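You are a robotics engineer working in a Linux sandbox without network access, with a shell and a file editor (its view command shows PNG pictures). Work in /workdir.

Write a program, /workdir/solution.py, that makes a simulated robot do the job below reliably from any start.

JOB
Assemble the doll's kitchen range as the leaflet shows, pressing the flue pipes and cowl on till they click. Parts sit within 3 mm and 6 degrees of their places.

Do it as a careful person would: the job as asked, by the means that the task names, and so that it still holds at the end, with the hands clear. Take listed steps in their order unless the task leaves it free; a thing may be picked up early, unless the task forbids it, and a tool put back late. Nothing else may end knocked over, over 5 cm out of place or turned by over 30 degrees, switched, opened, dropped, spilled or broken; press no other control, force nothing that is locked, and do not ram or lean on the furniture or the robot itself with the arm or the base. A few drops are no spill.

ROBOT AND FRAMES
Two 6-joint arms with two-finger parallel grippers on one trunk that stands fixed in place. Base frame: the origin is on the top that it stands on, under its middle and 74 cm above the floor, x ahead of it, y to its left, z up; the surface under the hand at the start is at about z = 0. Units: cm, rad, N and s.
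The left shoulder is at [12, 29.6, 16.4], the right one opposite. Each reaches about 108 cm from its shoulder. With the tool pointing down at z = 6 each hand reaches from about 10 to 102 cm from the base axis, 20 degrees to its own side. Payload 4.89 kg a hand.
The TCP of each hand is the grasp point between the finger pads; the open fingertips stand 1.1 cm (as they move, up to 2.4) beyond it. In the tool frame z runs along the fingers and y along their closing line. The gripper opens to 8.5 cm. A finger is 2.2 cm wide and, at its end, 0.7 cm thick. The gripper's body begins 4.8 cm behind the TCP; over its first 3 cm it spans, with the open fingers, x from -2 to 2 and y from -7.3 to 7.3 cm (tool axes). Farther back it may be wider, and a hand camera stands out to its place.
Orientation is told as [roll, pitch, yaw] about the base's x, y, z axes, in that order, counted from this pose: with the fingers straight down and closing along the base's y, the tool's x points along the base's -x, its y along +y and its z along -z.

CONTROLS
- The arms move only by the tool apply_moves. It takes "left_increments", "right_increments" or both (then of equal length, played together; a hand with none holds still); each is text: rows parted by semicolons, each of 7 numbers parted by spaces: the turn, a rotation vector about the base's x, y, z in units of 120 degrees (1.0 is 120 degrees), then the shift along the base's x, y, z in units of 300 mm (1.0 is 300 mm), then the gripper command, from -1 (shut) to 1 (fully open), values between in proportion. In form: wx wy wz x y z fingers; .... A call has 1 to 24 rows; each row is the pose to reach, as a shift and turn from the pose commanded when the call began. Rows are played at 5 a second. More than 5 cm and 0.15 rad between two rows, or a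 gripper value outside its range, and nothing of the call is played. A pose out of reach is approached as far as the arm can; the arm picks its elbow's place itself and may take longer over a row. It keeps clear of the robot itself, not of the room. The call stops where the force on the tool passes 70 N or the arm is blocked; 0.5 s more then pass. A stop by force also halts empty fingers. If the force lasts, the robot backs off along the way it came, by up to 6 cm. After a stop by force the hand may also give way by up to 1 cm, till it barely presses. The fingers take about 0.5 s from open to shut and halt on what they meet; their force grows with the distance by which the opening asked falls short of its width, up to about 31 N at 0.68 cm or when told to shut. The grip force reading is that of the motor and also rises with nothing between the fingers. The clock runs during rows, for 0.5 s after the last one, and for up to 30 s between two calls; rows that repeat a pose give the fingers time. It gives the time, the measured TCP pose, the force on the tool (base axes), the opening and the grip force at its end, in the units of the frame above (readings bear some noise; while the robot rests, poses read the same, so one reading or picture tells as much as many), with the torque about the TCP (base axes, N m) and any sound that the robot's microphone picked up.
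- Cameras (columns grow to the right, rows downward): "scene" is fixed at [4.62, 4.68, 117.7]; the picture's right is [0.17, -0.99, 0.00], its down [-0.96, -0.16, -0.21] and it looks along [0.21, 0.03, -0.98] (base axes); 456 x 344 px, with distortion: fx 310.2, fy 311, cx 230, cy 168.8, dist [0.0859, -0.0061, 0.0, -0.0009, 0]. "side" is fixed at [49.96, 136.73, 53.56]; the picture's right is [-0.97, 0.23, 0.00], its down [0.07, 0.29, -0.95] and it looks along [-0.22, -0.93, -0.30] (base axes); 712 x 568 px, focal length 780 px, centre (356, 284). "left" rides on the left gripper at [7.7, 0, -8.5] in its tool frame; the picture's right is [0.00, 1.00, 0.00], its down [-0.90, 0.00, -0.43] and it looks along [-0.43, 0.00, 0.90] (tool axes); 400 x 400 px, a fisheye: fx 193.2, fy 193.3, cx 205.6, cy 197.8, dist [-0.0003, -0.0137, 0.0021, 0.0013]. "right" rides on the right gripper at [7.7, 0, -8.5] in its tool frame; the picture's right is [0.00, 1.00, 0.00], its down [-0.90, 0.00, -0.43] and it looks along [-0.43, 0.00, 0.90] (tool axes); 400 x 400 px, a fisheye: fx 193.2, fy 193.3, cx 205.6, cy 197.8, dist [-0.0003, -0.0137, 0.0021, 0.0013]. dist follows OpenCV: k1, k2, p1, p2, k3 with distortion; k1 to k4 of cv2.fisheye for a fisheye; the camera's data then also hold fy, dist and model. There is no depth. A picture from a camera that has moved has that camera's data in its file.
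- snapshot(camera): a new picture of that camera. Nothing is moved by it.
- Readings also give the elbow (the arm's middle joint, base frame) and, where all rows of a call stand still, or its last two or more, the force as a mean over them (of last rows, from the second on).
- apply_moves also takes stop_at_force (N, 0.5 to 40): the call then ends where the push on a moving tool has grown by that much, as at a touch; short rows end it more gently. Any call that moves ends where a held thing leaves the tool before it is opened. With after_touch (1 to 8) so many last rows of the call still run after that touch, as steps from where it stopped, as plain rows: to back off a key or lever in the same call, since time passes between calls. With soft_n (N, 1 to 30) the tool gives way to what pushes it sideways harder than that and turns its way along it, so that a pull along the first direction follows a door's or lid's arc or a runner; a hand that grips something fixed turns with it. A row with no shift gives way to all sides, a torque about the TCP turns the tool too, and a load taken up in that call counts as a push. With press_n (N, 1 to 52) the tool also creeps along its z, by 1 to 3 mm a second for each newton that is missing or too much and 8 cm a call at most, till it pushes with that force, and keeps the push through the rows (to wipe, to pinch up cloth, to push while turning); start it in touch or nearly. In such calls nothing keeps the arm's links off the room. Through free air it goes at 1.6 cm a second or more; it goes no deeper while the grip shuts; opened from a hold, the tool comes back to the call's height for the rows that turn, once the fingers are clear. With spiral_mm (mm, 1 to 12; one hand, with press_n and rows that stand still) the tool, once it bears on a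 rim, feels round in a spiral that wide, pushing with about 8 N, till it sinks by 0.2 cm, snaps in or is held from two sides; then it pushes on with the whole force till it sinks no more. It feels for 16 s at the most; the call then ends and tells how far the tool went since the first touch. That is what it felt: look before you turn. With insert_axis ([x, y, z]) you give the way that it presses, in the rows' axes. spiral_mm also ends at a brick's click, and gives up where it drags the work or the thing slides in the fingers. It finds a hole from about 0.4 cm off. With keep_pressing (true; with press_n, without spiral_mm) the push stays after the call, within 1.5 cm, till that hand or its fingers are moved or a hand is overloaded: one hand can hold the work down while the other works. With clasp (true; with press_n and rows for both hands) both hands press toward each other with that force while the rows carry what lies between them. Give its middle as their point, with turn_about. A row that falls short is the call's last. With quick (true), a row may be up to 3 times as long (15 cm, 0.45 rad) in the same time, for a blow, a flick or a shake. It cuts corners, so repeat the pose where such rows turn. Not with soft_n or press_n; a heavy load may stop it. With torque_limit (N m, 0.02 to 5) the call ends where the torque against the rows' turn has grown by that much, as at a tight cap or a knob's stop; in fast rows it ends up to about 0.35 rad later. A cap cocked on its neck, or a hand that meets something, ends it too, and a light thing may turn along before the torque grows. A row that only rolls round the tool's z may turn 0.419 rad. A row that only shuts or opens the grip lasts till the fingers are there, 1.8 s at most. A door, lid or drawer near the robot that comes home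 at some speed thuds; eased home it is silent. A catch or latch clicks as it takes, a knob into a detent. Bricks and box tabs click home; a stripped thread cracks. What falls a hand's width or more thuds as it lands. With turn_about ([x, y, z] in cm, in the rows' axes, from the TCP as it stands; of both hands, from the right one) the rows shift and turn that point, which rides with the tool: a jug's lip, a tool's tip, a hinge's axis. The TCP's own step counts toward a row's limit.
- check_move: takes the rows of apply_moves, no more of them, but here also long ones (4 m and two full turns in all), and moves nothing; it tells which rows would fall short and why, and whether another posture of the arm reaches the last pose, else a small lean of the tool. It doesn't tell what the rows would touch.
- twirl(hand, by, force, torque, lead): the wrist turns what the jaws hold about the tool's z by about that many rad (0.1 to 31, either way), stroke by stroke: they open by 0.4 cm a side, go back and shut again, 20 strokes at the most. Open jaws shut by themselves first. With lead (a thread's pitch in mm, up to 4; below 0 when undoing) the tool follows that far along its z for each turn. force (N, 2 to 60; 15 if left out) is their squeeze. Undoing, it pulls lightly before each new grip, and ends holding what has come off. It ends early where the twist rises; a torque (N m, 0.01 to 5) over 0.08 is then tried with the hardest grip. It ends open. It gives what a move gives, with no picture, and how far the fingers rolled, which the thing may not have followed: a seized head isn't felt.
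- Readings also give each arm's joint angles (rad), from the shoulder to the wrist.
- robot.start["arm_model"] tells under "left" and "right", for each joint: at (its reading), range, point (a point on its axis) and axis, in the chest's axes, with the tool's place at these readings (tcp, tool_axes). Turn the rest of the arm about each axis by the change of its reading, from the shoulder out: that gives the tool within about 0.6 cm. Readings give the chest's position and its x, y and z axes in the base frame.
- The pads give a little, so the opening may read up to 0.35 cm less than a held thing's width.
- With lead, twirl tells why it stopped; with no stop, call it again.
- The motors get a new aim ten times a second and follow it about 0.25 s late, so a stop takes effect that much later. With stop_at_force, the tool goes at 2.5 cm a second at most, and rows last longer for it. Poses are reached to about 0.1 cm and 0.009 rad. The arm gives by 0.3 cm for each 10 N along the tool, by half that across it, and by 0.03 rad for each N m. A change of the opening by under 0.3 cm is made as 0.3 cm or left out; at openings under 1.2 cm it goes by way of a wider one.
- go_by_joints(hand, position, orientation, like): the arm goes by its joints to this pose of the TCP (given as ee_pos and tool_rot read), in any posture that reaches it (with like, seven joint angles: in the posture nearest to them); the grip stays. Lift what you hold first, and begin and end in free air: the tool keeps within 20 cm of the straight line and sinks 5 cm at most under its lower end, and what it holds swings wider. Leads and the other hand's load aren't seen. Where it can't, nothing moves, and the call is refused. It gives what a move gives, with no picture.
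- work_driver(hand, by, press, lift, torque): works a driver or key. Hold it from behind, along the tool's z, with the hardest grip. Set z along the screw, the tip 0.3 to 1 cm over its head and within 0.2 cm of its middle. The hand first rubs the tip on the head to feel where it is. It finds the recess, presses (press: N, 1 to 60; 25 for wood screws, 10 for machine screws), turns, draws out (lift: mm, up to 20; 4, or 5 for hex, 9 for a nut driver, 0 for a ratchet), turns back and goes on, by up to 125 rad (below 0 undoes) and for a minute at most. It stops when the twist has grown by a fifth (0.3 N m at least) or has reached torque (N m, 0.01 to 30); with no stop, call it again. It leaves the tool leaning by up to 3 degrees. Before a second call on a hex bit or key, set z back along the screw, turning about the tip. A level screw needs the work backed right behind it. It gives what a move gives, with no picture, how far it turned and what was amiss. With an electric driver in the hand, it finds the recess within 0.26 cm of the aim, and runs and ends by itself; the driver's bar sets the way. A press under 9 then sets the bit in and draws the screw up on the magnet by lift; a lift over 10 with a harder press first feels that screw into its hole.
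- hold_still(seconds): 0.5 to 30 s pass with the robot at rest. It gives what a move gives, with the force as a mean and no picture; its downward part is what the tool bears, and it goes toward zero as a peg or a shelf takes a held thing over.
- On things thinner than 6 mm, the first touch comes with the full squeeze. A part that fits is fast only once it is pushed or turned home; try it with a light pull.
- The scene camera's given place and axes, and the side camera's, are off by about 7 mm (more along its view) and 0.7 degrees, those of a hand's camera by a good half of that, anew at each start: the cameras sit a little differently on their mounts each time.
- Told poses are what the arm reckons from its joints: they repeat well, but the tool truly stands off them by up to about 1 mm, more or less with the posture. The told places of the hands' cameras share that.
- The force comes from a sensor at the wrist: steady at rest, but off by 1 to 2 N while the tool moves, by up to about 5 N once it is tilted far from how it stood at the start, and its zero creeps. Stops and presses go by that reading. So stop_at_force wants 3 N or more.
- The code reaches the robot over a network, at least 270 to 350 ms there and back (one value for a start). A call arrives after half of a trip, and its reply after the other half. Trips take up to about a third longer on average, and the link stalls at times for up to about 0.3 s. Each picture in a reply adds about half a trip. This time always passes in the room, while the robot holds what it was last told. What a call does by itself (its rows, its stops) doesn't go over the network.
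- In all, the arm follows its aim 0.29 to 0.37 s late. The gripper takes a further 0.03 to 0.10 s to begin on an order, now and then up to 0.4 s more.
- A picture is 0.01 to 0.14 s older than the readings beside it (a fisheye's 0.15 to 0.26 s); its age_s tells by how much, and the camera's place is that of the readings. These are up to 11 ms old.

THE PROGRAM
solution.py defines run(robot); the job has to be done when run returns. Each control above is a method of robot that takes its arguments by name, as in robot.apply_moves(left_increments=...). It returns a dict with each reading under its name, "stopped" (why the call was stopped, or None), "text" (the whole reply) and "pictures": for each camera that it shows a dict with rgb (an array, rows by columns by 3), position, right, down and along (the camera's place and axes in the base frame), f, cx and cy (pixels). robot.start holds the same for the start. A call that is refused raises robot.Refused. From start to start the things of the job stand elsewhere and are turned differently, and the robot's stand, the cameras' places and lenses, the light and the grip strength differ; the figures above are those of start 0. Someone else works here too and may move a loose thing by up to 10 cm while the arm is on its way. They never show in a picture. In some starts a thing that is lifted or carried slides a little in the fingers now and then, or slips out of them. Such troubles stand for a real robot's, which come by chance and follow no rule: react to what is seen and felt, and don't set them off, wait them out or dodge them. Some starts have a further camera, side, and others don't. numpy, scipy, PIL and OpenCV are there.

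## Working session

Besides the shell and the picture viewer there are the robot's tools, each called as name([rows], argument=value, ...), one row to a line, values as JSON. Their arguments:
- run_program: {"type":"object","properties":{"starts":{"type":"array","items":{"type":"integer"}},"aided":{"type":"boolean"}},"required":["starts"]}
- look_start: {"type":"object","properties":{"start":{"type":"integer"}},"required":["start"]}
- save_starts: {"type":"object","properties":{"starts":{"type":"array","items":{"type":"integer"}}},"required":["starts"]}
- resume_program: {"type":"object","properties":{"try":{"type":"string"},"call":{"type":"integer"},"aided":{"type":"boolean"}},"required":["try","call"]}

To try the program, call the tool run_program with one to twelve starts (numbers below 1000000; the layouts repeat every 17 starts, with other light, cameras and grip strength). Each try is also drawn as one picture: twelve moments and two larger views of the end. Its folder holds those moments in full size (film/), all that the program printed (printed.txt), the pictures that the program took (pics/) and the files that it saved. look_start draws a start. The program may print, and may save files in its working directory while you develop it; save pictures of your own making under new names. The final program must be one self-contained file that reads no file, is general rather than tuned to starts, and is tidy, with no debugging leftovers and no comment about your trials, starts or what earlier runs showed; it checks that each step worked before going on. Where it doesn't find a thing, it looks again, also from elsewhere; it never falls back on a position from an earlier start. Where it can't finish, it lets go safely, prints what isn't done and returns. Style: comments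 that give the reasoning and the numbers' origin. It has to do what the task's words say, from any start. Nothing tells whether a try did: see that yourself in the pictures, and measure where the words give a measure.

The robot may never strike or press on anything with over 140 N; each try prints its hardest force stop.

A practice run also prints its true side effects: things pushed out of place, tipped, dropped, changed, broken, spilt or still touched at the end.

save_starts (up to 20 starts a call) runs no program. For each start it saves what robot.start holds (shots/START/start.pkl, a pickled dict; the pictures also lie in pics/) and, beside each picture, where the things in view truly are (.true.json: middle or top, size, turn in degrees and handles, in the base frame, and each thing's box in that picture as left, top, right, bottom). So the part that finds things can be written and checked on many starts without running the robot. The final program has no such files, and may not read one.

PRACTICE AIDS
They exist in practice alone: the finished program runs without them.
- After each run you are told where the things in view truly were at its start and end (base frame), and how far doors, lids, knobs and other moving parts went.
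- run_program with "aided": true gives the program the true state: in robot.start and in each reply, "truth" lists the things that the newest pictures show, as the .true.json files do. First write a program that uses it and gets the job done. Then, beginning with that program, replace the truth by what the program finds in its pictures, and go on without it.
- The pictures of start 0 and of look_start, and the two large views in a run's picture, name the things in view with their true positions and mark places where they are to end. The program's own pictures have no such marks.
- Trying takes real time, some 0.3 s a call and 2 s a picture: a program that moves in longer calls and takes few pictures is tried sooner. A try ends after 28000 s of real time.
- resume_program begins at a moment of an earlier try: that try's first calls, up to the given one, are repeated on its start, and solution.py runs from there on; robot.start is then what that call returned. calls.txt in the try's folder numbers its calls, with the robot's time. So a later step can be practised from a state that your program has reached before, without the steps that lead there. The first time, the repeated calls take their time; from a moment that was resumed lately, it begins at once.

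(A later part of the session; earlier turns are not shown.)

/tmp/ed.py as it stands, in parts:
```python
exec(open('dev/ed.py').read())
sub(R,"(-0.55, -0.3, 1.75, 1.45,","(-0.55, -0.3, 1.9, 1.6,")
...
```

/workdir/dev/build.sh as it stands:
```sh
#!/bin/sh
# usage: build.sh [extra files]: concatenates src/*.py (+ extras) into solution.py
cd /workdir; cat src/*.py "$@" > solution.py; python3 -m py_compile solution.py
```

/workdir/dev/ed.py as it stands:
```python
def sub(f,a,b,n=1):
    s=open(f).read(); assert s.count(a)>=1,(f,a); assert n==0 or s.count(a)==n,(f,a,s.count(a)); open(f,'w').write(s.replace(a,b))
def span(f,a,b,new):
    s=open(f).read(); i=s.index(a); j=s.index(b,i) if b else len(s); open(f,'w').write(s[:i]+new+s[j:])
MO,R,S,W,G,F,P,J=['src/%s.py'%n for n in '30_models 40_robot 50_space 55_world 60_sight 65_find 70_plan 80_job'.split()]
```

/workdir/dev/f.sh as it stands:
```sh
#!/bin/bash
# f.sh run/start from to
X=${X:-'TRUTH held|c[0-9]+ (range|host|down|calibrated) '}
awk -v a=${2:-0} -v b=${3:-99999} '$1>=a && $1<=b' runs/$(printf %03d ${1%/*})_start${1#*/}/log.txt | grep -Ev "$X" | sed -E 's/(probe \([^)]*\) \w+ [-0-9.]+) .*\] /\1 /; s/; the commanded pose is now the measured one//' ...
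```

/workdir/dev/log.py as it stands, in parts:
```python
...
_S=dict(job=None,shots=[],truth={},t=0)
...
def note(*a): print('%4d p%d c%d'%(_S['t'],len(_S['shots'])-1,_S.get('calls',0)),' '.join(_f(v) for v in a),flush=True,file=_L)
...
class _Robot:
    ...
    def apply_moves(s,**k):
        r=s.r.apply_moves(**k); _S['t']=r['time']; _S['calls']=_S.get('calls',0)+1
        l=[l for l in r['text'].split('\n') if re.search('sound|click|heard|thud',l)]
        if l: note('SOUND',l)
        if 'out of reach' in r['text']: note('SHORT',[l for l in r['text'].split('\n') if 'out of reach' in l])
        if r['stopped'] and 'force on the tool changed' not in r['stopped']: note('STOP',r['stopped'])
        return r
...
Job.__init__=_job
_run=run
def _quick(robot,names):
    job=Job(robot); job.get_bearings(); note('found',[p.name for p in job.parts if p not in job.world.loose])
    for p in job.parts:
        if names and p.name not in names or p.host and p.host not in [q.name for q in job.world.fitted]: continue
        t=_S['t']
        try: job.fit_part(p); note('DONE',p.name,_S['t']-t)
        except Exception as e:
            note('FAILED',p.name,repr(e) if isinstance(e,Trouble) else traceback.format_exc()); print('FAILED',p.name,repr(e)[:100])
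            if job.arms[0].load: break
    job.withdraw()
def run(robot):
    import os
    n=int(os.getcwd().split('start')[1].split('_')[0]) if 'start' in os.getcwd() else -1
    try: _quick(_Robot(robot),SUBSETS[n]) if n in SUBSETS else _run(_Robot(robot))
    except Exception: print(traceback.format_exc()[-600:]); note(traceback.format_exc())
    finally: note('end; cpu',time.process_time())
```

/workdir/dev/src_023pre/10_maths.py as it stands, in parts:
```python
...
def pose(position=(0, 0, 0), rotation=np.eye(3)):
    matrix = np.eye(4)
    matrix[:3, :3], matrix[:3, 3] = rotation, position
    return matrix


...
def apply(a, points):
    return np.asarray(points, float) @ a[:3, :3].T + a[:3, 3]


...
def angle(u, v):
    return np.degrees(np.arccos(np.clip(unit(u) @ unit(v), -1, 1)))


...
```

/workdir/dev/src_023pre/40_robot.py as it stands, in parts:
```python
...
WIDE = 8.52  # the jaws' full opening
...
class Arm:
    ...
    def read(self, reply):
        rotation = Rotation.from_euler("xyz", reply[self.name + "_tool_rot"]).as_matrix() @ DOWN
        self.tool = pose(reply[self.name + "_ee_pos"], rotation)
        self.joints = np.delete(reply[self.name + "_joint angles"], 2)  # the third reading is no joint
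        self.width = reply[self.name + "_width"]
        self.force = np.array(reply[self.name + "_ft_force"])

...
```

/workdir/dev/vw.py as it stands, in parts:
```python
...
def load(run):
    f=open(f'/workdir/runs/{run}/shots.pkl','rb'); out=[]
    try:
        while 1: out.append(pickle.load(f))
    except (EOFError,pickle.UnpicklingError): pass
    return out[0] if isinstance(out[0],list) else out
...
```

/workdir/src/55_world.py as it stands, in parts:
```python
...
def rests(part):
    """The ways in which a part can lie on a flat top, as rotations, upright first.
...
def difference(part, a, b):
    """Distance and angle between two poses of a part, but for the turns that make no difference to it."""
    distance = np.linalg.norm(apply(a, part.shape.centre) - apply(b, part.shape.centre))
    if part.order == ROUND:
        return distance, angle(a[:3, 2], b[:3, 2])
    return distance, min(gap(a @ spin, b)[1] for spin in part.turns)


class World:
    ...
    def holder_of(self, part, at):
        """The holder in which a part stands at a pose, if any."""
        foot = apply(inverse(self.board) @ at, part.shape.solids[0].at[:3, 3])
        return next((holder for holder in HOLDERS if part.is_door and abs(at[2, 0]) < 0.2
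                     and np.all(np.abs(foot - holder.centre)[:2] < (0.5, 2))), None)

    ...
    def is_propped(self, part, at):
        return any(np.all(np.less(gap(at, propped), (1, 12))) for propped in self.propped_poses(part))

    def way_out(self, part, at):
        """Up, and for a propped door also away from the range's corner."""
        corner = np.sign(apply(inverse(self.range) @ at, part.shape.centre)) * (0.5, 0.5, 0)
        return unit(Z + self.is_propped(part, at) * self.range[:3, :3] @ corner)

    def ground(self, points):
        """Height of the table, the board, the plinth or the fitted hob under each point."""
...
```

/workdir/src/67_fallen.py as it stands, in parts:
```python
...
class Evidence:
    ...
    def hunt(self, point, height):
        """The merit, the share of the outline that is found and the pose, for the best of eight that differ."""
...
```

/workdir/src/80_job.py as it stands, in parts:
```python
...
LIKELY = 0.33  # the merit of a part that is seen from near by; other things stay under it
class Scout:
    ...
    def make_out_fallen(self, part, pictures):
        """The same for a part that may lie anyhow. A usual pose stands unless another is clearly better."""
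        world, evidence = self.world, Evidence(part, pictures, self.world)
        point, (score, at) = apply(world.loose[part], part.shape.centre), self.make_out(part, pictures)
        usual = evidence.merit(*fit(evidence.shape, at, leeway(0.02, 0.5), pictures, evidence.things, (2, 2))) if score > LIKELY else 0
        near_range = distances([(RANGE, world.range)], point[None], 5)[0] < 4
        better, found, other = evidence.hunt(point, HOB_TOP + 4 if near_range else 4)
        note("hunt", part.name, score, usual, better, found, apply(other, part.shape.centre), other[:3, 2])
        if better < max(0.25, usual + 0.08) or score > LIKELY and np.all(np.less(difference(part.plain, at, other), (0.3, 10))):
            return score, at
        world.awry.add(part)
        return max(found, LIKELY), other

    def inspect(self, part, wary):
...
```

```bash
cd /workdir; cat dev/slips.py; for r in 018 019 020 021 022; do ./py dev/slips.py $r 2>&1 | cut -c1-150; done | head -70; cat /tmp/find.txt
```

```text
exec(open('dev/off.py').read())
import re
for r in sorted(sum((glob.glob('/workdir/runs/%03d_start*'%int(n)) for n in sys.argv[1:]),[])):
    L=[re.match(r' *(\d+) p(-?\d+) c(\d+) +(.*)',l) for l in open(r+'/log.txt')]; L=[m.groups() for m in L if m]; S=None; n=0
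    for i,(t,p,c,x) in enumerate(L):
        k=re.match(r'move ([a-z ]+?) (left|right) (\w+)',x)
        if k: cur=k.group(1); fin=k.group(3)
        if x.startswith('shut'): ts,cs=int(t),int(c); n+=1
        if x.startswith('STOP') and 'held thing' in x:
            S=S or load(r[14:]); p=int(p); a=S[p]['truth'].get(TRUE[cur]); b=next((d['truth'].get(TRUE[cur]) for d in S[p+1:p+4] if d['truth'].get(TRUE[cur])!=a),None)
            print(r[14:],'grip#%d'%n,cur,fin,'p%d'%p,'+%ds +%dcalls'%(int(t)-ts,int(c)-cs),x[16:22],a['centre'],'->',b and (b['centre'],b['tilt']),'range y',round(S[p]['range'][1,3]))
018_start70 grip#4 oven door False p73 +10s +7calls row 19 [32.0, 43.2, 6.1] -> ([23.4, 35.0, 1.5], 90) range y 7
018_start74 grip#1 hob True p26 +6s +5calls row 7  [44.0, 17.4, 6.9] -> ([33.0, 13.1, 2.7], 8) range y 7
018_start80 grip#1 loaf tin True p26 +5s +5calls row 4  [19.1, 24.9, 6.9] -> ([19.9, 23.1, 2.0], 0) range y -3
020_start52 grip#3 coal True p38 +5s +4calls row 6  [18.5, 31.2, 1.8] -> ([19.7, 14.2, 1.8], 0) range y 2
020_start58 grip#9 fire door False p87 +4s +2calls row 8  [36.0, 29.9, 1.3] -> ([38.2, 32.2, 1.3], 90) range y -3
020_start58 grip#21 lid True p197 +2s +2calls row 5  [19.2, -32.1, 1.9] -> ([19.2, -31.7, 1.9], 0) range y -3
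020_start61 grip#4 ash pan True p67 +5s +4calls row 5  [38.8, 23.7, 1.8] -> ([42.6, 17.8, 1.6], 175) range y 7
020_start61 grip#5 ash pan True p72 +3s +2calls row 8  [42.6, 17.8, 1.6] -> ([43.3, 17.9, 1.6], 175) range y 7
020_start64 grip#1 grate True p25 +8s +4calls row 17 [10.7, 24.3, 0.7] -> ([23.0, 11.6, 2.6], 23) range y 2
020_start64 grip#7 ash pan True p56 +7s +4calls row 10 [43.2, -13.9, 1.8] -> ([33.4, 4.0, 1.6], 175) range y 2
020_start70 grip#1 grate True p30 +5s +4calls row 5  [12.3, 21.7, 0.7] -> ([12.1, 19.1, 0.7], 0) range y 7
020_start74 grip#10 hob True p88 +3s +2calls row 8  [44.0, 17.5, 1.9] -> ([46.7, 17.0, 1.9], 0) range y 7
020_start74 grip#11 hob True p92 +2s +2calls row 6  [45.2, 23.0, 1.9] -> ([45.1, 22.9, 1.9], 0) range y 7
020_start80 grip#2 grate True p28 +7s +4calls row 15 [35.2, -23.0, 1.6] -> ([27.2, 0.9, 7.6], 90) range y -3
020_start80 grip#6 coal True p81 +5s +4calls row 5  [25.8, 24.1, 1.8] -> ([24.9, 14.5, 1.8], 180) range y -2
020_start80 grip#13 hob True p173 +68s +35calls row 4  [26.0, -2.3, 11.8] -> ([24.5, -2.1, 10.1], 2) range y -2
020_start80 grip#13 hob True p173 +74s +39calls row 3  [26.0, -2.3, 11.8] -> ([24.5, -2.1, 10.1], 2) range y -2
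Traceback (most recent call last):
  File "/workdir/dev/slips.py", line 11, in <module>
    print(r[14:],'grip#%d'%n,cur,fin,'p%d'%p,'+%ds +%dcalls'%(int(t)-ts,int(c)-cs),x[16:22],a['centre'],'->',b and (b['centre'],b['tilt']),'range y',r
                                                                                            ~^^^^^^^^^^
TypeError: 'NoneType' object is not subscriptable
Traceback (most recent call last):
  File "/workdir/dev/slips.py", line 11, in <module>
    print(r[14:],'grip#%d'%n,cur,fin,'p%d'%p,'+%ds +%dcalls'%(int(t)-ts,int(c)-cs),x[16:22],a['centre'],'->',b and (b['centre'],b['tilt']),'range y',r
                                                                                            ~^^^^^^^^^^
TypeError: 'NoneType' object is not subscriptable
2 44s 
23 48s 
7 52s 
```

```bash
cd /workdir; cat > /tmp/e1.py <<'E'
exec(open('dev/ed.py').read())
sub(J,'''        if better < max(0.25, usual + 0.08) or score > LIKELY and np.all(np.less(difference(part.plain, at, other), (0.3, 10))):
            return score, at
        world.awry.add(part)
        return max(found, LIKELY), other
''','''        if better > max(0.25, usual + 0.08) and (score < LIKELY or np.any(np.greater(difference(part.plain, at, other), (0.3, 10)))):
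            score, at = max(found, LIKELY), other
        if score >= LIKELY:
            (world.awry.discard if world.is_at_rest(part, at) else world.awry.add)(part)
        return score, at
''')
sub(W,'''    def way_out(self, part, at):''','''    def is_at_rest(self, part, at):
        """Whether a part lies flat or stands in a place of its own, rather than leaning on something."""
        skin = apply(at, part.shape.skin)
        flat = any(angle((at @ spin)[2, :3], rest[2]) < 12 for rest in rests(part.plain) for spin in part.plain.turns)
        return (flat and (skin[:, 2] - self.ground(skin)).min() < 0.4 or self.holder_of(part, at) or self.is_propped(part, at)
                or np.all(np.less(difference(part.plain, at, self.range @ pose(part.seat)), (1, 20))))

    def way_out(self, part, at):''')
sub('dev/log.py','''_run=run
''','''_run=run
# forced drops for practice: DROPS={start: (first, later)} chances
_S.update(drop=None,count={},rng=None,chance=None)
_way=Scout.way_to
def _way_to(self,arm,target):
    rows=_way(self,arm,target); caller=[f.name for f in traceback.extract_stack()[-4:-1]]
    if rows and arm.load and _S['chance'] and 'clear_hand' not in caller:
        n=_S['count'].get(arm.load[0].name,0); _S['count'][arm.load[0].name]=n+1
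        if _S['rng'].uniform()<_S['chance'][n>0]: _S['drop']=(arm,int(len(rows)*_S['rng'].uniform(.02,1)**.7))
    return rows
Scout.way_to=_way_to
_moves=_Robot.apply_moves
def _dropping(s,**k):
    if not _S['drop']: return _moves(s,**k)
    arm,n=_S['drop']; key=arm.name+'_increments'; rows=[r.split() for r in k[key].split(';')]
    if n>=len(rows): _S['drop']=(arm,n-len(rows)); return _moves(s,**k)
    _S['drop']=None; rows=(rows+rows[-1:]*2)[:min(24,n+3)]
    for r in rows[-3:]: r[6]='%.3f'%min(1,2*(arm.width+1.3)/WIDE-1)
    r=s.r.apply_moves(**{key:'; '.join(' '.join(x) for x in rows)})
    r=dict(s.r.apply_moves(**{key:'0 0 0 0 0 0 -1; 0 0 0 0 0 0 -1'})); note('FORCED DROP',arm.load[0].name,np.array(r[arm.name+'_ee_pos'])); r['stopped']='the held thing left the tool'; return r
_Robot.apply_moves=_dropping
''')
sub('dev/log.py','''    try: _quick(''','''    _S['chance']=DROPS.get(n); _S['rng']=np.random.default_rng(n)
    try: _quick(''')
E
./py /tmp/e1.py; ./py /tmp/h4.py 2>&1 | grep -E "^0"; cat /tmp/find.txt
cat > dev/sub.py <<'E'
_A=('grate','loaf tin','coal','ash pan','oven door','fire door'); _B=('hob','long pipe','brass pipe','cowl','pot','cover','kettle','lid')
SUBSETS={n:_A if n%2==0 else _B for n in range(200,300)}
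DROPS={n:(1,.15) for n in range(200,300)}
E
dev/build.sh dev/sub.py dev/log.py; ./py -c "import solution"
```

```text
022_start110 0.6484518816568101 [50.203 -1.998  2.274] [-0.501  0.469  0.727] True 3.0969762802124023
022_start111 0.843290350177333 [50.44  10.623  1.811] [-0.803  0.077  0.591] True 2.808666229248047
022_start114 0.4837322938910677 [15.366  9.834  1.058] [ 0.019 -0.156 -0.988] False 3.2206828594207764
022_start108 0.718849980287566 [22.346  4.552 10.624] [ 0.132 -0.565  0.814] True 3.03730845451355
020_start80 0.6409595040996653 [27.278  0.919  7.589] [ 0.999  0.037 -0.006] True 3.2796852588653564
2 44s 
23 48s 
7 52s 
9 59s 
18 54s 
```

run_program(starts=[200,201,202,203,204,205,206,207,208,209,210,212], aided=true)

```text
start 200: the program ran to its end; ended at 2435 s after 1236 calls; force stops 0; side effects: none; picture: runs/023_start200/film.png
truly, at the start (base frame, cm): fire grate middle [10.7, 24.3, 0.7], turned -169.0 degrees; glowing coal heap middle [10.6, 2.2, 0.9], turned -153.0 degrees; loaf tin middle [24.8, 30.0, 2.0], turned -136.0 degrees; ash pan middle [41.0, 19.7, 1.8], turned -85.0 degrees; fire door panel middle [47.8, 25.8, 1.3], turned 31.0 degrees; oven door panel middle [37.0, 27.0, 3.7], turned -90.0 degrees; hob plate middle [38.4, -4.1, 1.9], turned -154.0 degrees; hotplate cover middle [26.2, -25.3, 2.0], turned 84.0 degrees; stew pot middle [17.7, -21.1, 2.2], turned 122.0 degrees; stew pot lid middle [20.0, -30.9, 1.9], turned -136.0 degrees; tiny kettle middle [45.5, 13.2, 3.0], turned -42.0 degrees; long flue pipe middle [33.8, -16.6, 1.7], turned -147.0 degrees; brass flue pipe middle [37.7, -20.5, 1.7], turned 157.0 degrees; flue cowl middle [26.2, -16.9, 2.0], turned 29.0 degrees; range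 leaflet middle [60.6, 0.9, 13.3], turned -88.0 degrees; beige project board middle [33.5, 2.0, 1.1], turned -90.0 degrees
truly, at the end (base frame, cm): fire grate middle [25.3, 5.7, 6.2], turned 179.0 degrees; glowing coal heap middle [25.0, 6.5, 7.5], turned -16.0 degrees; loaf tin middle [38.1, -8.5, 2.7], turned -59.0 degrees; ash pan middle [24.1, 5.7, 4.6], turned -90.0 degrees; fire door panel middle [22.3, 5.7, 7.4], turned -90.0 degrees; oven door panel middle [22.3, -0.4, 6.5], turned -90.0 degrees; hob plate middle [38.4, -4.1, 1.9], turned -154.0 degrees; hotplate cover middle [26.2, -25.3, 2.0], turned 84.0 degrees; stew pot middle [17.7, -21.1, 2.2], turned 122.0 degrees; stew pot lid middle [20.0, -30.9, 1.9], turned -137.0 degrees; tiny kettle middle [45.5, 13.2, 3.0], turned -42.0 degrees; long flue pipe middle [33.8, -16.6, 1.7], turned -147.0 degrees; brass flue pipe middle [37.7, -20.5, 1.7], turned 157.0 degrees; flue cowl middle [26.2, -16.9, 2.0], turned 29.0 degrees
FAILED loaf tin Stuck('the loaf tin was not found')
FAILED coal Stuck("the coal can't be taken")

start 201: the program ran to its end; ended at 1436 s after 794 calls; force stops 0; side effects: none; picture: runs/023_start201/film.png
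truly, at the start (base frame, cm): fire grate middle [11.9, 22.5, 0.7], turned 89.0 degrees; glowing coal heap middle [10.6, 0.5, 0.9], turned 33.0 degrees; loaf tin middle [27.4, 44.2, 2.0], turned -169.0 degrees; ash pan middle [38.9, -1.8, 1.8], turned 112.0 degrees; fire door panel middle [45.9, 12.7, 1.3], turned -83.0 degrees; oven door panel middle [37.0, 32.0, 3.7], turned -90.0 degrees; hob plate middle [39.1, 19.5, 1.9], turned -90.0 degrees; hotplate cover middle [23.5, -25.5, 2.0], turned -51.0 degrees; stew pot middle [17.9, -13.3, 2.2], turned -59.0 degrees; stew pot lid middle [16.7, -25.7, 1.5], turned -82.0 degrees; tiny kettle middle [27.1, -8.4, 3.0], turned -113.0 degrees; long flue pipe middle [26.8, -14.5, 1.7], turned 104.0 degrees; brass flue pipe middle [29.2, -27.9, 1.7], turned 108.0 degrees; flue cowl middle [39.6, 6.9, 2.0], turned -28.0 degrees; range leaflet middle [59.8, 7.0, 13.3], turned -90.0 degrees; beige project board middle [33.5, 7.0, 1.1], turned -90.0 degrees
truly, at the end (base frame, cm): fire grate middle [11.9, 22.5, 0.7], turned 89.0 degrees; glowing coal heap middle [10.6, 0.5, 0.9], turned 33.0 degrees; loaf tin middle [27.4, 44.2, 2.0], turned -169.0 degrees; ash pan middle [38.9, -1.7, 1.8], turned 112.0 degrees; fire door panel middle [45.9, 12.7, 1.3], turned -83.0 degrees; oven door panel middle [37.0, 32.0, 3.7], turned -90.0 degrees; hob plate middle [25.2, 7.0, 9.8], turned -90.0 degrees; hotplate cover middle [24.4, 11.2, 10.6], turned 35.0 degrees; stew pot middle [24.5, 7.1, 10.8], turned 92.0 degrees; stew pot lid middle [24.5, 7.0, 12.5], turned 124.0 degrees; tiny kettle middle [24.6, 2.5, 11.6], turned -87.0 degrees; long flue pipe middle [27.1, 7.0, 13.0], turned -23.0 degrees; brass flue pipe middle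 [27.1, 7.0, 17.0], turned -146.0 degrees; flue cowl middle [27.1, 7.0, 19.0], turned -18.0 degrees

start 202: the program ran to its end; ended at 2456 s after 1226 calls; force stops 0; side effects: none; picture: runs/023_start202/film.png
truly, at the start (base frame, cm): fire grate middle [16.7, 25.0, 1.4], turned 123.0 degrees; glowing coal heap middle [14.0, 10.2, 0.9], turned -153.0 degrees; loaf tin middle [26.6, 26.8, 2.0], turned 150.0 degrees; ash pan middle [46.6, 3.7, 1.8], turned -175.0 degrees; fire door panel middle [43.5, 21.9, 1.3], turned -89.0 degrees; oven door panel middle [37.0, 22.0, 3.7], turned -90.0 degrees; hob plate middle [35.9, -7.5, 1.9], turned -88.0 degrees; hotplate cover middle [10.0, -0.4, 1.1], turned -120.0 degrees; stew pot middle [10.2, -7.3, 1.3], turned -87.0 degrees; stew pot lid middle [19.6, -40.5, 1.9], turned -12.0 degrees; tiny kettle middle [41.6, -25.4, 3.0], turned -104.0 degrees; long flue pipe middle [32.7, 4.4, 1.7], turned 109.0 degrees; brass flue pipe middle [30.6, -39.5, 1.7], turned 125.0 degrees; flue cowl middle [43.6, -12.7, 2.0], turned 43.0 degrees; range leaflet middle [59.9, 2.4, 13.3], turned -90.0 degrees; beige project board middle [33.5, -3.0, 1.1], turned -90.0 degrees
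truly, at the end (base frame, cm): fire grate middle [25.5, 0.7, 6.2], turned 90.0 degrees; glowing coal heap middle [25.5, 0.7, 6.7], turned -79.0 degrees; loaf tin middle [25.4, -5.3, 4.8], turned 90.0 degrees; ash pan middle [24.2, 0.8, 4.6], turned -90.0 degrees; fire door panel middle [33.0, 6.5, 1.5], turned -25.0 degrees; oven door panel middle [23.3, -5.4, 6.5], turned 90.0 degrees; hob plate middle [36.8, -6.0, 1.9], turned -89.0 degrees; hotplate cover middle [10.0, -0.4, 1.1], turned -120.0 degrees; stew pot middle [10.2, -7.3, 1.3], turned -87.0 degrees; stew pot lid middle [19.6, -40.5, 1.9], turned -12.0 degrees; tiny kettle middle [41.6, -25.4, 3.0], turned -104.0 degrees; long flue pipe middle [33.7, 1.3, 1.7], turned 105.0 degrees; brass flue pipe middle [30.7, -39.5, 1.7], turned 125.0 degrees; flue cowl middle [43.6, -12.7, 2.0], turned 43.0 degrees
FAILED fire door Trouble('the held thing left the tool')

start 203: the program ran to its end; ended at 2995 s after 1390 calls; force stops 0; side effects: range lid on the floor; picture: runs/023_start203/film.png
truly, at the start (base frame, cm): fire grate middle [8.3, 6.0, 0.7], turned 51.0 degrees; glowing coal heap middle [5.0, 23.8, 0.9], turned -21.0 degrees; loaf tin middle [10.1, 27.3, 1.1], turned -89.0 degrees; ash pan middle [30.1, 22.0, 1.8], turned -90.0 degrees; fire door panel middle [38.1, 38.3, 1.3], turned -23.0 degrees; oven door panel middle [37.0, 32.0, 3.7], turned -90.0 degrees; hob plate middle [39.1, 19.5, 1.9], turned -90.0 degrees; hotplate cover middle [19.8, -33.0, 1.5], turned 147.0 degrees; stew pot middle [16.1, -21.7, 1.6], turned -61.0 degrees; stew pot lid middle [26.3, -28.9, 1.9], turned 26.0 degrees; tiny kettle middle [43.4, -2.0, 3.0], turned 41.0 degrees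; long flue pipe middle [26.9, -6.7, 1.7], turned -107.0 degrees; brass flue pipe middle [41.5, -18.1, 1.7], turned 130.0 degrees; flue cowl middle [39.5, 5.7, 2.0], turned 70.0 degrees; range leaflet middle [60.7, 4.9, 13.3], turned -88.0 degrees; beige project board middle [33.5, 7.0, 1.1], turned -90.0 degrees
truly, at the end (base frame, cm): fire grate middle [8.3, 6.0, 0.7], turned 51.0 degrees; glowing coal heap middle [5.0, 23.8, 0.9], turned -21.0 degrees; loaf tin middle [10.1, 27.3, 1.1], turned -89.0 degrees; ash pan middle [30.1, 22.1, 1.8], turned -89.0 degrees; fire door panel middle [38.1, 38.3, 1.3], turned -23.0 degrees; oven door panel middle [37.0, 32.0, 3.7], turned -90.0 degrees; hob plate middle [25.1, 7.0, 9.8], turned -90.0 degrees; hotplate cover middle [24.4, 11.1, 10.6], turned 158.0 degrees; stew pot middle [24.4, 7.0, 10.8], turned 89.0 degrees; stew pot lid middle [70.1, 113.8, -73.0], turned -18.0 degrees; tiny kettle middle [39.5, 10.7, 2.3], turned 89.0 degrees; long flue pipe middle [27.0, 7.0, 13.0], turned -20.0 degrees; brass flue pipe middle [27.0, 7.0, 17.0], turned 24.0 degrees; flue cowl middle [50.7, 21.1, 0.9], turned 70.0 degrees
FAILED cowl Trouble('the held thing left the tool')
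FAILED kettle Trouble('the held thing left the tool')
FAILED lid TypeError("'int' object is not subscriptable")

start 204: the program ran to its end; ended at 4768 s after 2668 calls; force stops 0; side effects: none; picture: runs/023_start204/film.png
truly, at the start (base frame, cm): fire grate middle [18.4, 20.5, 1.6], turned 178.0 degrees; glowing coal heap middle [22.4, 37.9, 1.8], turned -165.0 degrees; loaf tin middle [2.7, 26.9, 1.1], turned 163.0 degrees; ash pan middle [28.0, 25.8, 1.8], turned 50.0 degrees; fire door panel middle [38.4, 39.8, 1.3], turned -114.0 degrees; oven door panel middle [37.0, 32.0, 3.7], turned -90.0 degrees; hob plate middle [39.1, 19.5, 1.9], turned -90.0 degrees; hotplate cover middle [10.4, -16.1, 1.1], turned 139.0 degrees; stew pot middle [23.2, -30.3, 2.2], turned 165.0 degrees; stew pot lid middle [9.9, 10.8, 1.0], turned -76.0 degrees; tiny kettle middle [43.6, 5.9, 3.0], turned -128.0 degrees; long flue pipe middle [38.9, -2.9, 1.7], turned -162.0 degrees; brass flue pipe middle [34.6, -16.3, 1.7], turned -116.0 degrees; flue cowl middle [41.4, -13.8, 2.0], turned -12.0 degrees; range leaflet middle [61.4, 2.4, 13.3], turned -90.0 degrees; beige project board middle [33.5, 7.0, 1.1], turned -90.0 degrees
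truly, at the end (base frame, cm): fire grate middle [37.2, 6.4, 5.5], turned -38.0 degrees; glowing coal heap middle [38.5, 58.8, 0.9], turned -124.0 degrees; loaf tin middle [33.4, 2.1, 4.8], turned 52.0 degrees; ash pan middle [37.6, -9.3, 1.8], turned 87.0 degrees; fire door panel middle [35.4, 7.8, 9.0], turned -155.0 degrees; oven door panel middle [31.0, 3.8, 6.5], turned -128.0 degrees; hob plate middle [40.4, 19.5, 1.9], turned -77.0 degrees; hotplate cover middle [10.4, -16.1, 1.1], turned 139.0 degrees; stew pot middle [23.3, -30.3, 2.2], turned 165.0 degrees; stew pot lid middle [9.9, 10.8, 1.0], turned -76.0 degrees; tiny kettle middle [43.7, 5.8, 3.0], turned -128.0 degrees; long flue pipe middle [42.1, -2.1, 1.7], turned -167.0 degrees; brass flue pipe middle [34.7, -16.3, 1.7], turned -116.0 degrees; flue cowl middle [41.5, -13.8, 2.0], turned -12.0 degrees
FAILED grate Stuck("the grate can't be taken")
FAILED coal Trouble('the left arm fell short')
FAILED ash pan Trouble('the ash pan did not go in')
FAILED fire door Trouble('no free way was found for the right arm')
 "solution.py", line 2590, in run
    try: _quick(_Robot(robot),SUBSETS[n]) if n in SUBSETS else _run(_Robot(robot))
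         ~~~~~~^^^^^^^^^^^^^^^^^^^^^^^^^^
  File "solution.py", line 2585, in _quick
    job.withdraw()
    ~~~~~~~~~~~~^^
  File "solution.py", line 2480, in withdraw
    self.park(arm)
    ~~~~~~~~~^^^^^
  File "solution.py", line 1951, in park
    self.travel(arm, arm.parked)
    ~~~~~~~~~~~^^^^^^^^^^^^^^^^^
  File "solution.py", line 1946, in travel
    raise Trouble(f"no free way was found for the {arm.name} arm")
<run_path>.Trouble: no free way was found for the right arm

start 205: the program ran to its end; ended at 1965 s after 1049 calls; force stops 0; side effects: none; picture: runs/023_start205/film.png
truly, at the start (base frame, cm): fire grate middle [17.6, 17.1, 1.6], turned -61.0 degrees; glowing coal heap middle [18.5, 31.2, 1.8], turned -117.0 degrees; loaf tin middle [24.5, 19.7, 2.0], turned -163.0 degrees; ash pan middle [37.0, 0.8, 1.8], turned -28.0 degrees; fire door panel middle [44.5, 23.3, 1.3], turned 32.0 degrees; oven door panel middle [37.0, 27.0, 3.7], turned -90.0 degrees; hob plate middle [39.1, 14.5, 1.9], turned -90.0 degrees; hotplate cover middle [8.9, 8.5, 1.1], turned 109.0 degrees; stew pot middle [24.2, -24.1, 2.2], turned -55.0 degrees; stew pot lid middle [16.1, -30.9, 1.2], turned 63.0 degrees; tiny kettle middle [27.6, -18.5, 3.0], turned 19.0 degrees; long flue pipe middle [44.0, -8.9, 1.7], turned -144.0 degrees; brass flue pipe middle [33.4, -22.6, 1.7], turned 138.0 degrees; flue cowl middle [43.5, -2.9, 2.0], turned 80.0 degrees; range leaflet middle [61.5, 6.0, 13.3], turned -90.0 degrees; beige project board middle [33.5, 2.0, 1.1], turned -90.0 degrees
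truly, at the end (base frame, cm): fire grate middle [17.6, 17.1, 1.6], turned -61.0 degrees; glowing coal heap middle [18.5, 31.2, 1.8], turned -117.0 degrees; loaf tin middle [24.5, 19.7, 2.0], turned -163.0 degrees; ash pan middle [37.1, 0.8, 1.8], turned -27.0 degrees; fire door panel middle [44.5, 23.3, 1.3], turned 32.0 degrees; oven door panel middle [37.0, 27.0, 3.7], turned -90.0 degrees; hob plate middle [25.2, 2.0, 9.8], turned -90.0 degrees; hotplate cover middle [24.5, 6.1, 10.6], turned 89.0 degrees; stew pot middle [24.5, 2.1, 10.8], turned 91.0 degrees; stew pot lid middle [24.5, 2.1, 12.5], turned -19.0 degrees; tiny kettle middle [24.5, -2.5, 11.6], turned -90.0 degrees; long flue pipe middle [27.1, 2.0, 13.0], turned 33.0 degrees; brass flue pipe middle [27.1, 2.0, 17.0], turned 68.0 degrees; flue cowl middle [27.1, 2.0, 19.0], turned 72.0 degrees

start 206: the program ran to its end; ended at 2821 s after 1559 calls; force stops 0; side effects: none; picture: runs/023_start206/film.png
truly, at the start (base frame, cm): fire grate middle [3.8, 16.7, 0.7], turned 1.0 degrees; glowing coal heap middle [3.7, 27.9, 0.9], turned -34.0 degrees; loaf tin middle [25.6, 43.1, 2.0], turned 144.0 degrees; ash pan middle [33.4, -7.0, 1.8], turned 134.0 degrees; fire door panel middle [41.3, 35.0, 1.3], turned -123.0 degrees; oven door panel middle [37.0, 32.0, 3.7], turned -90.0 degrees; hob plate middle [39.2, 5.5, 1.9], turned -98.0 degrees; hotplate cover middle [11.0, -3.6, 1.1], turned -121.0 degrees; stew pot middle [4.4, -26.6, 1.3], turned 98.0 degrees; stew pot lid middle [25.6, -6.1, 1.9], turned 165.0 degrees; tiny kettle middle [46.4, -14.3, 3.0], turned 171.0 degrees; long flue pipe middle [45.8, -3.9, 1.7], turned -123.0 degrees; brass flue pipe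 middle [36.5, -23.5, 1.7], turned 126.0 degrees; flue cowl middle [39.2, -13.6, 2.0], turned -95.0 degrees; range leaflet middle [60.5, 9.8, 13.3], turned -92.0 degrees; beige project board middle [33.5, 7.0, 1.1], turned -90.0 degrees
truly, at the end (base frame, cm): fire grate middle [24.5, 10.6, 6.2], turned -91.0 degrees; glowing coal heap middle [24.5, 10.5, 6.7], turned -102.0 degrees; loaf tin middle [23.9, 4.8, 5.4], turned 166.0 degrees; ash pan middle [23.0, 10.6, 4.6], turned -91.0 degrees; fire door panel middle [21.2, 10.6, 7.4], turned -91.0 degrees; oven door panel middle [21.1, 4.6, 6.5], turned -90.0 degrees; hob plate middle [39.2, 5.5, 1.9], turned -98.0 degrees; hotplate cover middle [11.0, -3.6, 1.1], turned -121.0 degrees; stew pot middle [4.4, -26.6, 1.3], turned 98.0 degrees; stew pot lid middle [25.6, -6.1, 1.9], turned 165.0 degrees; tiny kettle middle [46.4, -14.3, 3.0], turned 171.0 degrees; long flue pipe middle [45.8, -3.9, 1.7], turned -123.0 degrees; brass flue pipe middle [36.5, -23.5, 1.7], turned 126.0 degrees; flue cowl middle [39.2, -13.6, 2.0], turned -95.0 degrees
FAILED loaf tin Stuck("the loaf tin can't be taken")

start 207: the program ran to its end; ended at 876 s after 444 calls; force stops 0; side effects: none; picture: runs/023_start207/film.png
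truly, at the start (base frame, cm): fire grate middle [12.0, 24.6, 0.7], turned 39.0 degrees; glowing coal heap middle [21.7, 47.9, 0.9], turned -129.0 degrees; loaf tin middle [9.4, 16.9, 1.1], turned 34.0 degrees; ash pan middle [37.8, -5.3, 1.8], turned 45.0 degrees; fire door panel middle [41.3, 32.9, 1.3], turned -165.0 degrees; oven door panel middle [37.0, 32.0, 3.7], turned -90.0 degrees; hob plate middle [38.9, 13.8, 1.9], turned -15.0 degrees; hotplate cover middle [18.5, -23.6, 2.0], turned 37.0 degrees; stew pot middle [19.5, -33.1, 1.7], turned -56.0 degrees; stew pot lid middle [25.8, -16.5, 1.9], turned 34.0 degrees; tiny kettle middle [44.8, 3.7, 3.0], turned -111.0 degrees; long flue pipe middle [43.7, -14.6, 1.7], turned 84.0 degrees; brass flue pipe middle [39.2, -21.1, 1.7], turned 153.0 degrees; flue cowl middle [45.6, -2.1, 2.0], turned 99.0 degrees; range leaflet middle [61.0, 8.4, 13.3], turned -92.0 degrees; beige project board middle [33.5, 7.0, 1.1], turned -90.0 degrees
truly, at the end (base frame, cm): fire grate middle [12.0, 24.6, 0.7], turned 39.0 degrees; glowing coal heap middle [21.7, 47.9, 0.9], turned -129.0 degrees; loaf tin middle [9.4, 16.9, 1.1], turned 34.0 degrees; ash pan middle [37.8, -5.3, 1.8], turned 45.0 degrees; fire door panel middle [41.3, 32.9, 1.3], turned -165.0 degrees; oven door panel middle [37.0, 32.0, 3.7], turned -90.0 degrees; hob plate middle [35.4, 20.5, 1.6], turned -62.0 degrees; hotplate cover middle [18.5, -23.6, 2.0], turned 37.0 degrees; stew pot middle [19.5, -33.1, 1.7], turned -56.0 degrees; stew pot lid middle [25.8, -16.5, 1.9], turned 34.0 degrees; tiny kettle middle [44.8, 3.7, 3.0], turned -111.0 degrees; long flue pipe middle [43.7, -14.5, 1.7], turned 84.0 degrees; brass flue pipe middle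 [39.2, -21.1, 1.7], turned 153.0 degrees; flue cowl middle [45.6, -2.1, 2.0], turned 99.0 degrees
FAILED hob Trouble('the held thing left the tool')

start 208: the program ran to its end; ended at 3331 s after 1711 calls; force stops 0; side effects: none; picture: runs/023_start208/film.png
truly, at the start (base frame, cm): fire grate middle [12.8, 8.5, 0.7], turned 136.0 degrees; glowing coal heap middle [7.3, 24.0, 0.9], turned -34.0 degrees; loaf tin middle [18.8, 43.9, 2.0], turned 61.0 degrees; ash pan middle [37.2, -5.2, 1.8], turned -101.0 degrees; fire door panel middle [42.0, 36.7, 1.3], turned -18.0 degrees; oven door panel middle [37.0, 32.0, 3.7], turned -90.0 degrees; hob plate middle [45.6, 10.4, 1.9], turned 92.0 degrees; hotplate cover middle [21.6, -33.1, 1.5], turned -21.0 degrees; stew pot middle [22.5, -6.1, 2.2], turned 8.0 degrees; stew pot lid middle [4.7, -21.1, 1.0], turned -165.0 degrees; tiny kettle middle [47.0, -6.9, 3.0], turned 84.0 degrees; long flue pipe middle [39.1, 7.0, 1.7], turned 160.0 degrees; brass flue pipe middle [39.4, -20.7, 1.7], turned -116.0 degrees; flue cowl middle [28.7, -14.3, 2.0], turned 175.0 degrees; range leaflet middle [60.7, 6.9, 13.3], turned -91.0 degrees; beige project board middle [33.5, 7.0, 1.1], turned -90.0 degrees
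truly, at the end (base frame, cm): fire grate middle [22.7, 9.5, 6.8], turned 3.0 degrees; glowing coal heap middle [4.9, 21.5, 0.9], turned -33.0 degrees; loaf tin middle [23.5, 2.6, 4.8], turned -87.0 degrees; ash pan middle [13.0, 9.9, 0.9], turned 77.0 degrees; fire door panel middle [55.5, 33.2, 0.6], turned -164.0 degrees; oven door panel middle [20.6, 2.3, 6.5], turned -86.0 degrees; hob plate middle [45.6, 10.4, 1.9], turned 92.0 degrees; hotplate cover middle [21.6, -33.2, 1.5], turned -22.0 degrees; stew pot middle [23.3, -9.7, 2.2], turned 10.0 degrees; stew pot lid middle [4.7, -21.1, 1.0], turned -165.0 degrees; tiny kettle middle [47.1, -6.9, 3.0], turned 84.0 degrees; long flue pipe middle [39.1, 7.0, 1.7], turned 160.0 degrees; brass flue pipe middle [39.4, -20.7, 1.7], turned -116.0 degrees; flue cowl middle [28.7, -14.3, 2.0], turned 175.0 degrees; range body middle [22.4, 4.8, 5.1], turned -87.0 degrees
FAILED grate Stuck("the grate can't be taken")
FAILED coal Trouble('the coal did not stay in its place')
FAILED ash pan Trouble('the fingers met something on their way to the ash pan')
FAILED fire door Trouble('no free way was found for the right arm')
 "solution.py", line 2590, in run
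    try: _quick(_Robot(robot),SUBSETS[n]) if n in SUBSETS else _run(_Robot(robot))
         ~~~~~~^^^^^^^^^^^^^^^^^^^^^^^^^^
  File "solution.py", line 2585, in _quick
    job.withdraw()
    ~~~~~~~~~~~~^^
  File "solution.py", line 2480, in withdraw
    self.park(arm)
    ~~~~~~~~~^^^^^
  File "solution.py", line 1951, in park
    self.travel(arm, arm.parked)
    ~~~~~~~~~~~^^^^^^^^^^^^^^^^^
  File "solution.py", line 1946, in travel
    raise Trouble(f"no free way was found for the {arm.name} arm")
<run_path>.Trouble: no free way was found for the right arm

start 209: the program ran to its end; ended at 921 s after 459 calls; force stops 0; side effects: none; picture: runs/023_start209/film.png
truly, at the start (base frame, cm): fire grate middle [9.6, 8.1, 0.7], turned -73.0 degrees; glowing coal heap middle [27.3, 29.9, 1.8], turned 82.0 degrees; loaf tin middle [20.6, 31.9, 2.0], turned -25.0 degrees; ash pan middle [39.3, -5.2, 1.8], turned -55.0 degrees; fire door panel middle [31.2, 26.3, 1.3], turned -158.0 degrees; oven door panel middle [37.0, 22.0, 3.7], turned -90.0 degrees; hob plate middle [43.6, 12.8, 1.9], turned 97.0 degrees; hotplate cover middle [11.2, -13.5, 1.1], turned -179.0 degrees; stew pot middle [24.2, -27.2, 2.2], turned 149.0 degrees; stew pot lid middle [5.4, -9.7, 1.0], turned 0.0 degrees; tiny kettle middle [32.8, -13.7, 3.0], turned 94.0 degrees; long flue pipe middle [41.4, -23.5, 1.7], turned 130.0 degrees; brass flue pipe middle [42.0, -27.1, 1.7], turned -167.0 degrees; flue cowl middle [46.1, -7.7, 2.0], turned 135.0 degrees; range leaflet middle [60.2, 1.8, 13.3], turned -89.0 degrees; beige project board middle [33.5, -3.0, 1.1], turned -90.0 degrees
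truly, at the end (base frame, cm): fire grate middle [9.6, 8.1, 0.7], turned -73.0 degrees; glowing coal heap middle [27.3, 29.9, 1.8], turned 82.0 degrees; loaf tin middle [20.6, 31.9, 2.0], turned -25.0 degrees; ash pan middle [39.3, -5.2, 1.8], turned -55.0 degrees; fire door panel middle [31.2, 26.3, 1.3], turned -158.0 degrees; oven door panel middle [37.0, 22.0, 3.7], turned -90.0 degrees; hob plate middle [40.2, 6.1, 1.6], turned -91.0 degrees; hotplate cover middle [11.2, -13.5, 1.1], turned -179.0 degrees; stew pot middle [24.2, -27.2, 2.2], turned 149.0 degrees; stew pot lid middle [5.4, -9.7, 1.0], turned 0.0 degrees; tiny kettle middle [32.8, -13.7, 3.0], turned 94.0 degrees; long flue pipe middle [41.4, -23.5, 1.7], turned 130.0 degrees; brass flue pipe middle [42.0, -27.1, 1.7], turned -167.0 degrees; flue cowl middle [46.1, -7.7, 2.0], turned 135.0 degrees
FAILED hob Trouble('the held thing left the tool')

start 210: the program ran to its end; ended at 2448 s after 1240 calls; force stops 0; side effects: none; picture: runs/023_start210/film.png
truly, at the start (base frame, cm): fire grate middle [22.6, 41.5, 1.6], turned -24.0 degrees; glowing coal heap middle [24.8, 34.4, 1.8], turned -156.0 degrees; ash pan middle [33.0, 6.7, 1.8], turned 173.0 degrees; fire door panel middle [44.4, 31.8, 1.3], turned -80.0 degrees; oven door panel middle [37.0, 32.0, 3.7], turned -90.0 degrees; hob plate middle [44.0, 17.5, 1.9], turned -99.0 degrees; stew pot middle [18.3, -16.5, 2.2], turned -34.0 degrees; stew pot lid middle [16.6, -6.1, 1.5], turned -85.0 degrees; tiny kettle middle [45.7, -12.9, 3.0], turned -29.0 degrees; long flue pipe middle [27.8, -8.3, 1.7], turned -162.0 degrees; brass flue pipe middle [35.7, -20.6, 1.7], turned -124.0 degrees; flue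 cowl middle [43.5, -4.8, 2.0], turned -13.0 degrees; range leaflet middle [60.4, 5.9, 13.3], turned -90.0 degrees; beige project board middle [33.5, 7.0, 1.1], turned -90.0 degrees; range body middle [24.3, 7.0, 5.1], turned -90.0 degrees
truly, at the end (base frame, cm): fire grate middle [25.4, 10.8, 6.2], turned -179.0 degrees; glowing coal heap middle [25.4, 10.8, 6.7], turned -47.0 degrees; ash pan middle [24.2, 10.8, 4.6], turned -90.0 degrees; fire door panel middle [32.3, 16.1, 1.5], turned -132.0 degrees; oven door panel middle [22.4, 4.7, 6.5], turned -90.0 degrees; hob plate middle [44.0, 17.5, 1.9], turned -99.0 degrees; hotplate cover middle [3.1, -14.3, 1.1], turned -128.0 degrees; stew pot middle [18.3, -16.5, 2.2], turned -34.0 degrees; stew pot lid middle [16.5, -6.0, 1.5], turned -84.0 degrees; tiny kettle middle [45.7, -12.9, 3.0], turned -29.0 degrees; long flue pipe middle [27.8, -8.3, 1.7], turned -162.0 degrees; brass flue pipe middle [35.7, -20.6, 1.7], turned -124.0 degrees; flue cowl middle [43.5, -4.8, 2.0], turned -13.0 degrees
FAILED fire door Trouble('the held thing left the tool')

start 212: the program ran to its end; ended at 3617 s after 1876 calls; force stops 0; side effects: cloth tray was pushed out of place; picture: runs/023_start212/film.png
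truly, at the start (base frame, cm): fire grate middle [16.2, 20.1, 1.3], turned 128.0 degrees; glowing coal heap middle [18.1, 25.9, 1.8], turned 179.0 degrees; loaf tin middle [27.2, 22.6, 2.0], turned -55.0 degrees; ash pan middle [28.5, 4.1, 1.8], turned 115.0 degrees; fire door panel middle [32.6, 15.7, 1.3], turned 121.0 degrees; oven door panel middle [37.0, 12.0, 3.7], turned -90.0 degrees; hob plate middle [40.2, -6.7, 1.9], turned 93.0 degrees; hotplate cover middle [7.0, -13.2, 1.1], turned 131.0 degrees; stew pot middle [20.0, -31.9, 2.2], turned -46.0 degrees; stew pot lid middle [13.0, -19.3, 1.0], turned -15.0 degrees; tiny kettle middle [29.6, -32.7, 3.0], turned 8.0 degrees; long flue pipe middle [38.0, -26.8, 1.7], turned 132.0 degrees; brass flue pipe middle [38.2, -47.5, 1.7], turned 114.0 degrees; flue cowl middle [46.4, -17.5, 2.0], turned 113.0 degrees; range leaflet middle [60.4, -16.8, 13.3], turned -92.0 degrees
truly, at the end (base frame, cm): fire grate middle [25.5, -9.3, 6.2], turned 0.0 degrees; glowing coal heap middle [39.2, -3.5, 2.9], turned 95.0 degrees; loaf tin middle [25.4, -15.5, 4.8], turned -89.0 degrees; ash pan middle [24.2, -9.2, 4.6], turned -90.0 degrees; fire door panel middle [22.3, -9.3, 7.4], turned -90.0 degrees; oven door panel middle [18.5, 23.7, 0.6], turned 158.0 degrees; hob plate middle [40.2, -6.7, 1.9], turned 93.0 degrees; hotplate cover middle [7.0, -13.2, 1.1], turned 131.0 degrees; stew pot middle [20.0, -31.9, 2.2], turned -47.0 degrees; stew pot lid middle [13.0, -19.3, 1.0], turned -15.0 degrees; tiny kettle middle [29.6, -32.7, 3.0], turned 7.0 degrees; long flue pipe middle [38.0, -26.7, 1.7], turned 130.0 degrees; brass flue pipe middle [38.2, -47.5, 1.7], turned 114.0 degrees; flue cowl middle [46.4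, -17.5, 2.0], turned 113.0 degrees; range leaflet middle [60.4, -16.8, 13.3], turned -92.0 degrees
FAILED coal Stuck('the coal was not found')
FAILED oven door Trouble('the held thing left the tool')
```

```bash
cd /workdir; cat /tmp/find.txt | tr '\n' ';'; echo
for s in 200 201 202 203 204 205 206 207 208 209 210 212; do echo "== $s: $(grep -E 'FORCED|DONE|FAILED|STOP .*held' runs/023_start$s/log.txt | sed -E 's/^ *[0-9]+ p[0-9]+ c[0-9]+ //; s/FORCED DROP .*/d/; s/STOP .*/s/; s/(FAILED [a-z ]+) [A-Z].*/\1/' | grep -E '^(d|s|DONE|FAILED)' | tr '\n' ' ' | sed 's/DONE //g')"; done; X='TRUTH|c[0-9]+ (range|host|down|calibrated|load|shut|hover) ' dev/f.sh 23/207 150 420
```

```text
2 44s ;23 48s ;7 52s ;9 59s ;18 54s ;20 57s ;22 44s ;25 63s ;27 56s ;29 54s ;
== 200: d d grate 242.00 d d FAILED loaf tin d d FAILED coal d d ash pan 253.50 d oven door 274.80 d fire door 233.30 
== 201: d hob 233.00 d long pipe 217.30 d brass pipe 95.70 d cowl 130.40 d pot 151.50 d cover 161.60 d kettle 75.80 d lid 244.00 
== 202: d grate 139.60 d loaf tin 150.10 d coal 149.40 d s ash pan 397.60 d oven door 509.70 d d d FAILED fire door 
== 203: d d hob 230.60 d long pipe 125.80 d brass pipe 108.40 d FAILED cowl d pot 246.60 d cover 159.20 d FAILED kettle d FAILED lid 
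== 204: d FAILED grate d d d s s loaf tin 417.20 FAILED coal d d FAILED ash pan d oven door 575.60 d FAILED fire door 
== 205: d hob 222.00 d d d long pipe 361.60 d brass pipe 153.50 d cowl 242.10 d pot 202.10 d cover 127.90 d kettle 201.30 d d d lid 318.60 
== 206: d grate 135.10 d FAILED loaf tin d coal 205.90 d ash pan 225.30 d oven door 948.70 d fire door 381.70 
== 207: d FAILED hob 
== 208: d FAILED grate d loaf tin 292.50 FAILED coal d s FAILED ash pan d d oven door 611.40 d FAILED fire door 
== 209: d FAILED hob 
== 210: d s grate 199.20 d loaf tin 258.60 s d coal 463.60 d ash pan 137.10 d d oven door 456.80 d FAILED fire door 
== 212: d grate 187.60 d d loaf tin 185.60 d FAILED coal d ash pan 141.00 d FAILED oven door d fire door 180.90 
 170 p25 c98 FORCED DROP hob (25.98 7.59 14.51)
 170 p25 c98 trouble the held thing left the tool
 185 p27 c105 hunt hob 0.00 0 0.70 0.94 (33.94 14.09 1.53) (-0.18 -0.09 -0.98)
 185 p27 c105 inspect hob 0.94 (10.39 168.74)
 194 p28 c108 hunt hob 0.47 0.76 0.75 0.93 (33.94 14.09 1.49) (-0.18 -0.10 -0.98)
 194 p28 c108 inspect hob 0.47 (0.03 0.37)
 226 p28 c119 shove hob -0.17 False (1.69 6.25 0.09) (-0.10 -0.90 0.00)
 238 p30 c129 hunt hob 0.60 0.70 0.79 0.88 (35.41 17.57 1.53) (-0.12 -0.14 -0.98)
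 238 p30 c129 inspect hob 0.88 (2.30 22.04)
 249 p31 c134 hunt hob 0.66 0.67 0.78 0.88 (35.40 17.61 1.52) (-0.13 -0.15 -0.98)
 249 p31 c134 inspect hob 0.88 (0.04 0.67)
 268 p31 c140 shove hob -0.26 True (0.33 -0.03 0.01) (1.90 -0.40 2.30)
 285 p33 c152 hunt hob 0.60 0.77 0.77 0.87 (35.42 17.62 1.51) (-0.12 -0.15 -0.98)
 285 p33 c152 inspect hob 0.60 (0.20 0.64)
 308 p33 c163 shove hob -0.14 False (2.52 -0.03 -0.01) (-0.40 0.10 0.30)
 321 p35 c173 hunt hob 0.62 0.77 0.77 0.90 (35.99 17.73 1.52) (-0.14 -0.13 -0.98)
 321 p35 c173 inspect hob 0.62 (1.46 7.40)
 330 p36 c178 hunt hob 0.66 0.77 0.77 0.89 (36.00 17.74 1.52) (-0.15 -0.14 -0.98)
 330 p36 c178 inspect hob 0.66 (0.01 0.21)
 354 p36 c185 shove hob -0.16 False (-0.60 2.42 0.02) (0.20 -0.60 0.40)
 368 p38 c195 hunt hob 0.61 0.79 0.79 0.87 (35.43 19.37 1.50) (-0.14 -0.13 -0.98)
 368 p38 c195 inspect hob 0.61 (0.32 1.32)
 395 p38 c206 shove hob -0.16 False (1.72 -1.74 0.01) (-0.80 0.50 0.00)
 410 p40 c218 hunt hob 0.66 0.69 0.82 0.88 (36.61 18.36 1.52) (-0.13 -0.13 -0.98)
 410 p40 c218 inspect hob 0.88 (0.42 1.15)
```

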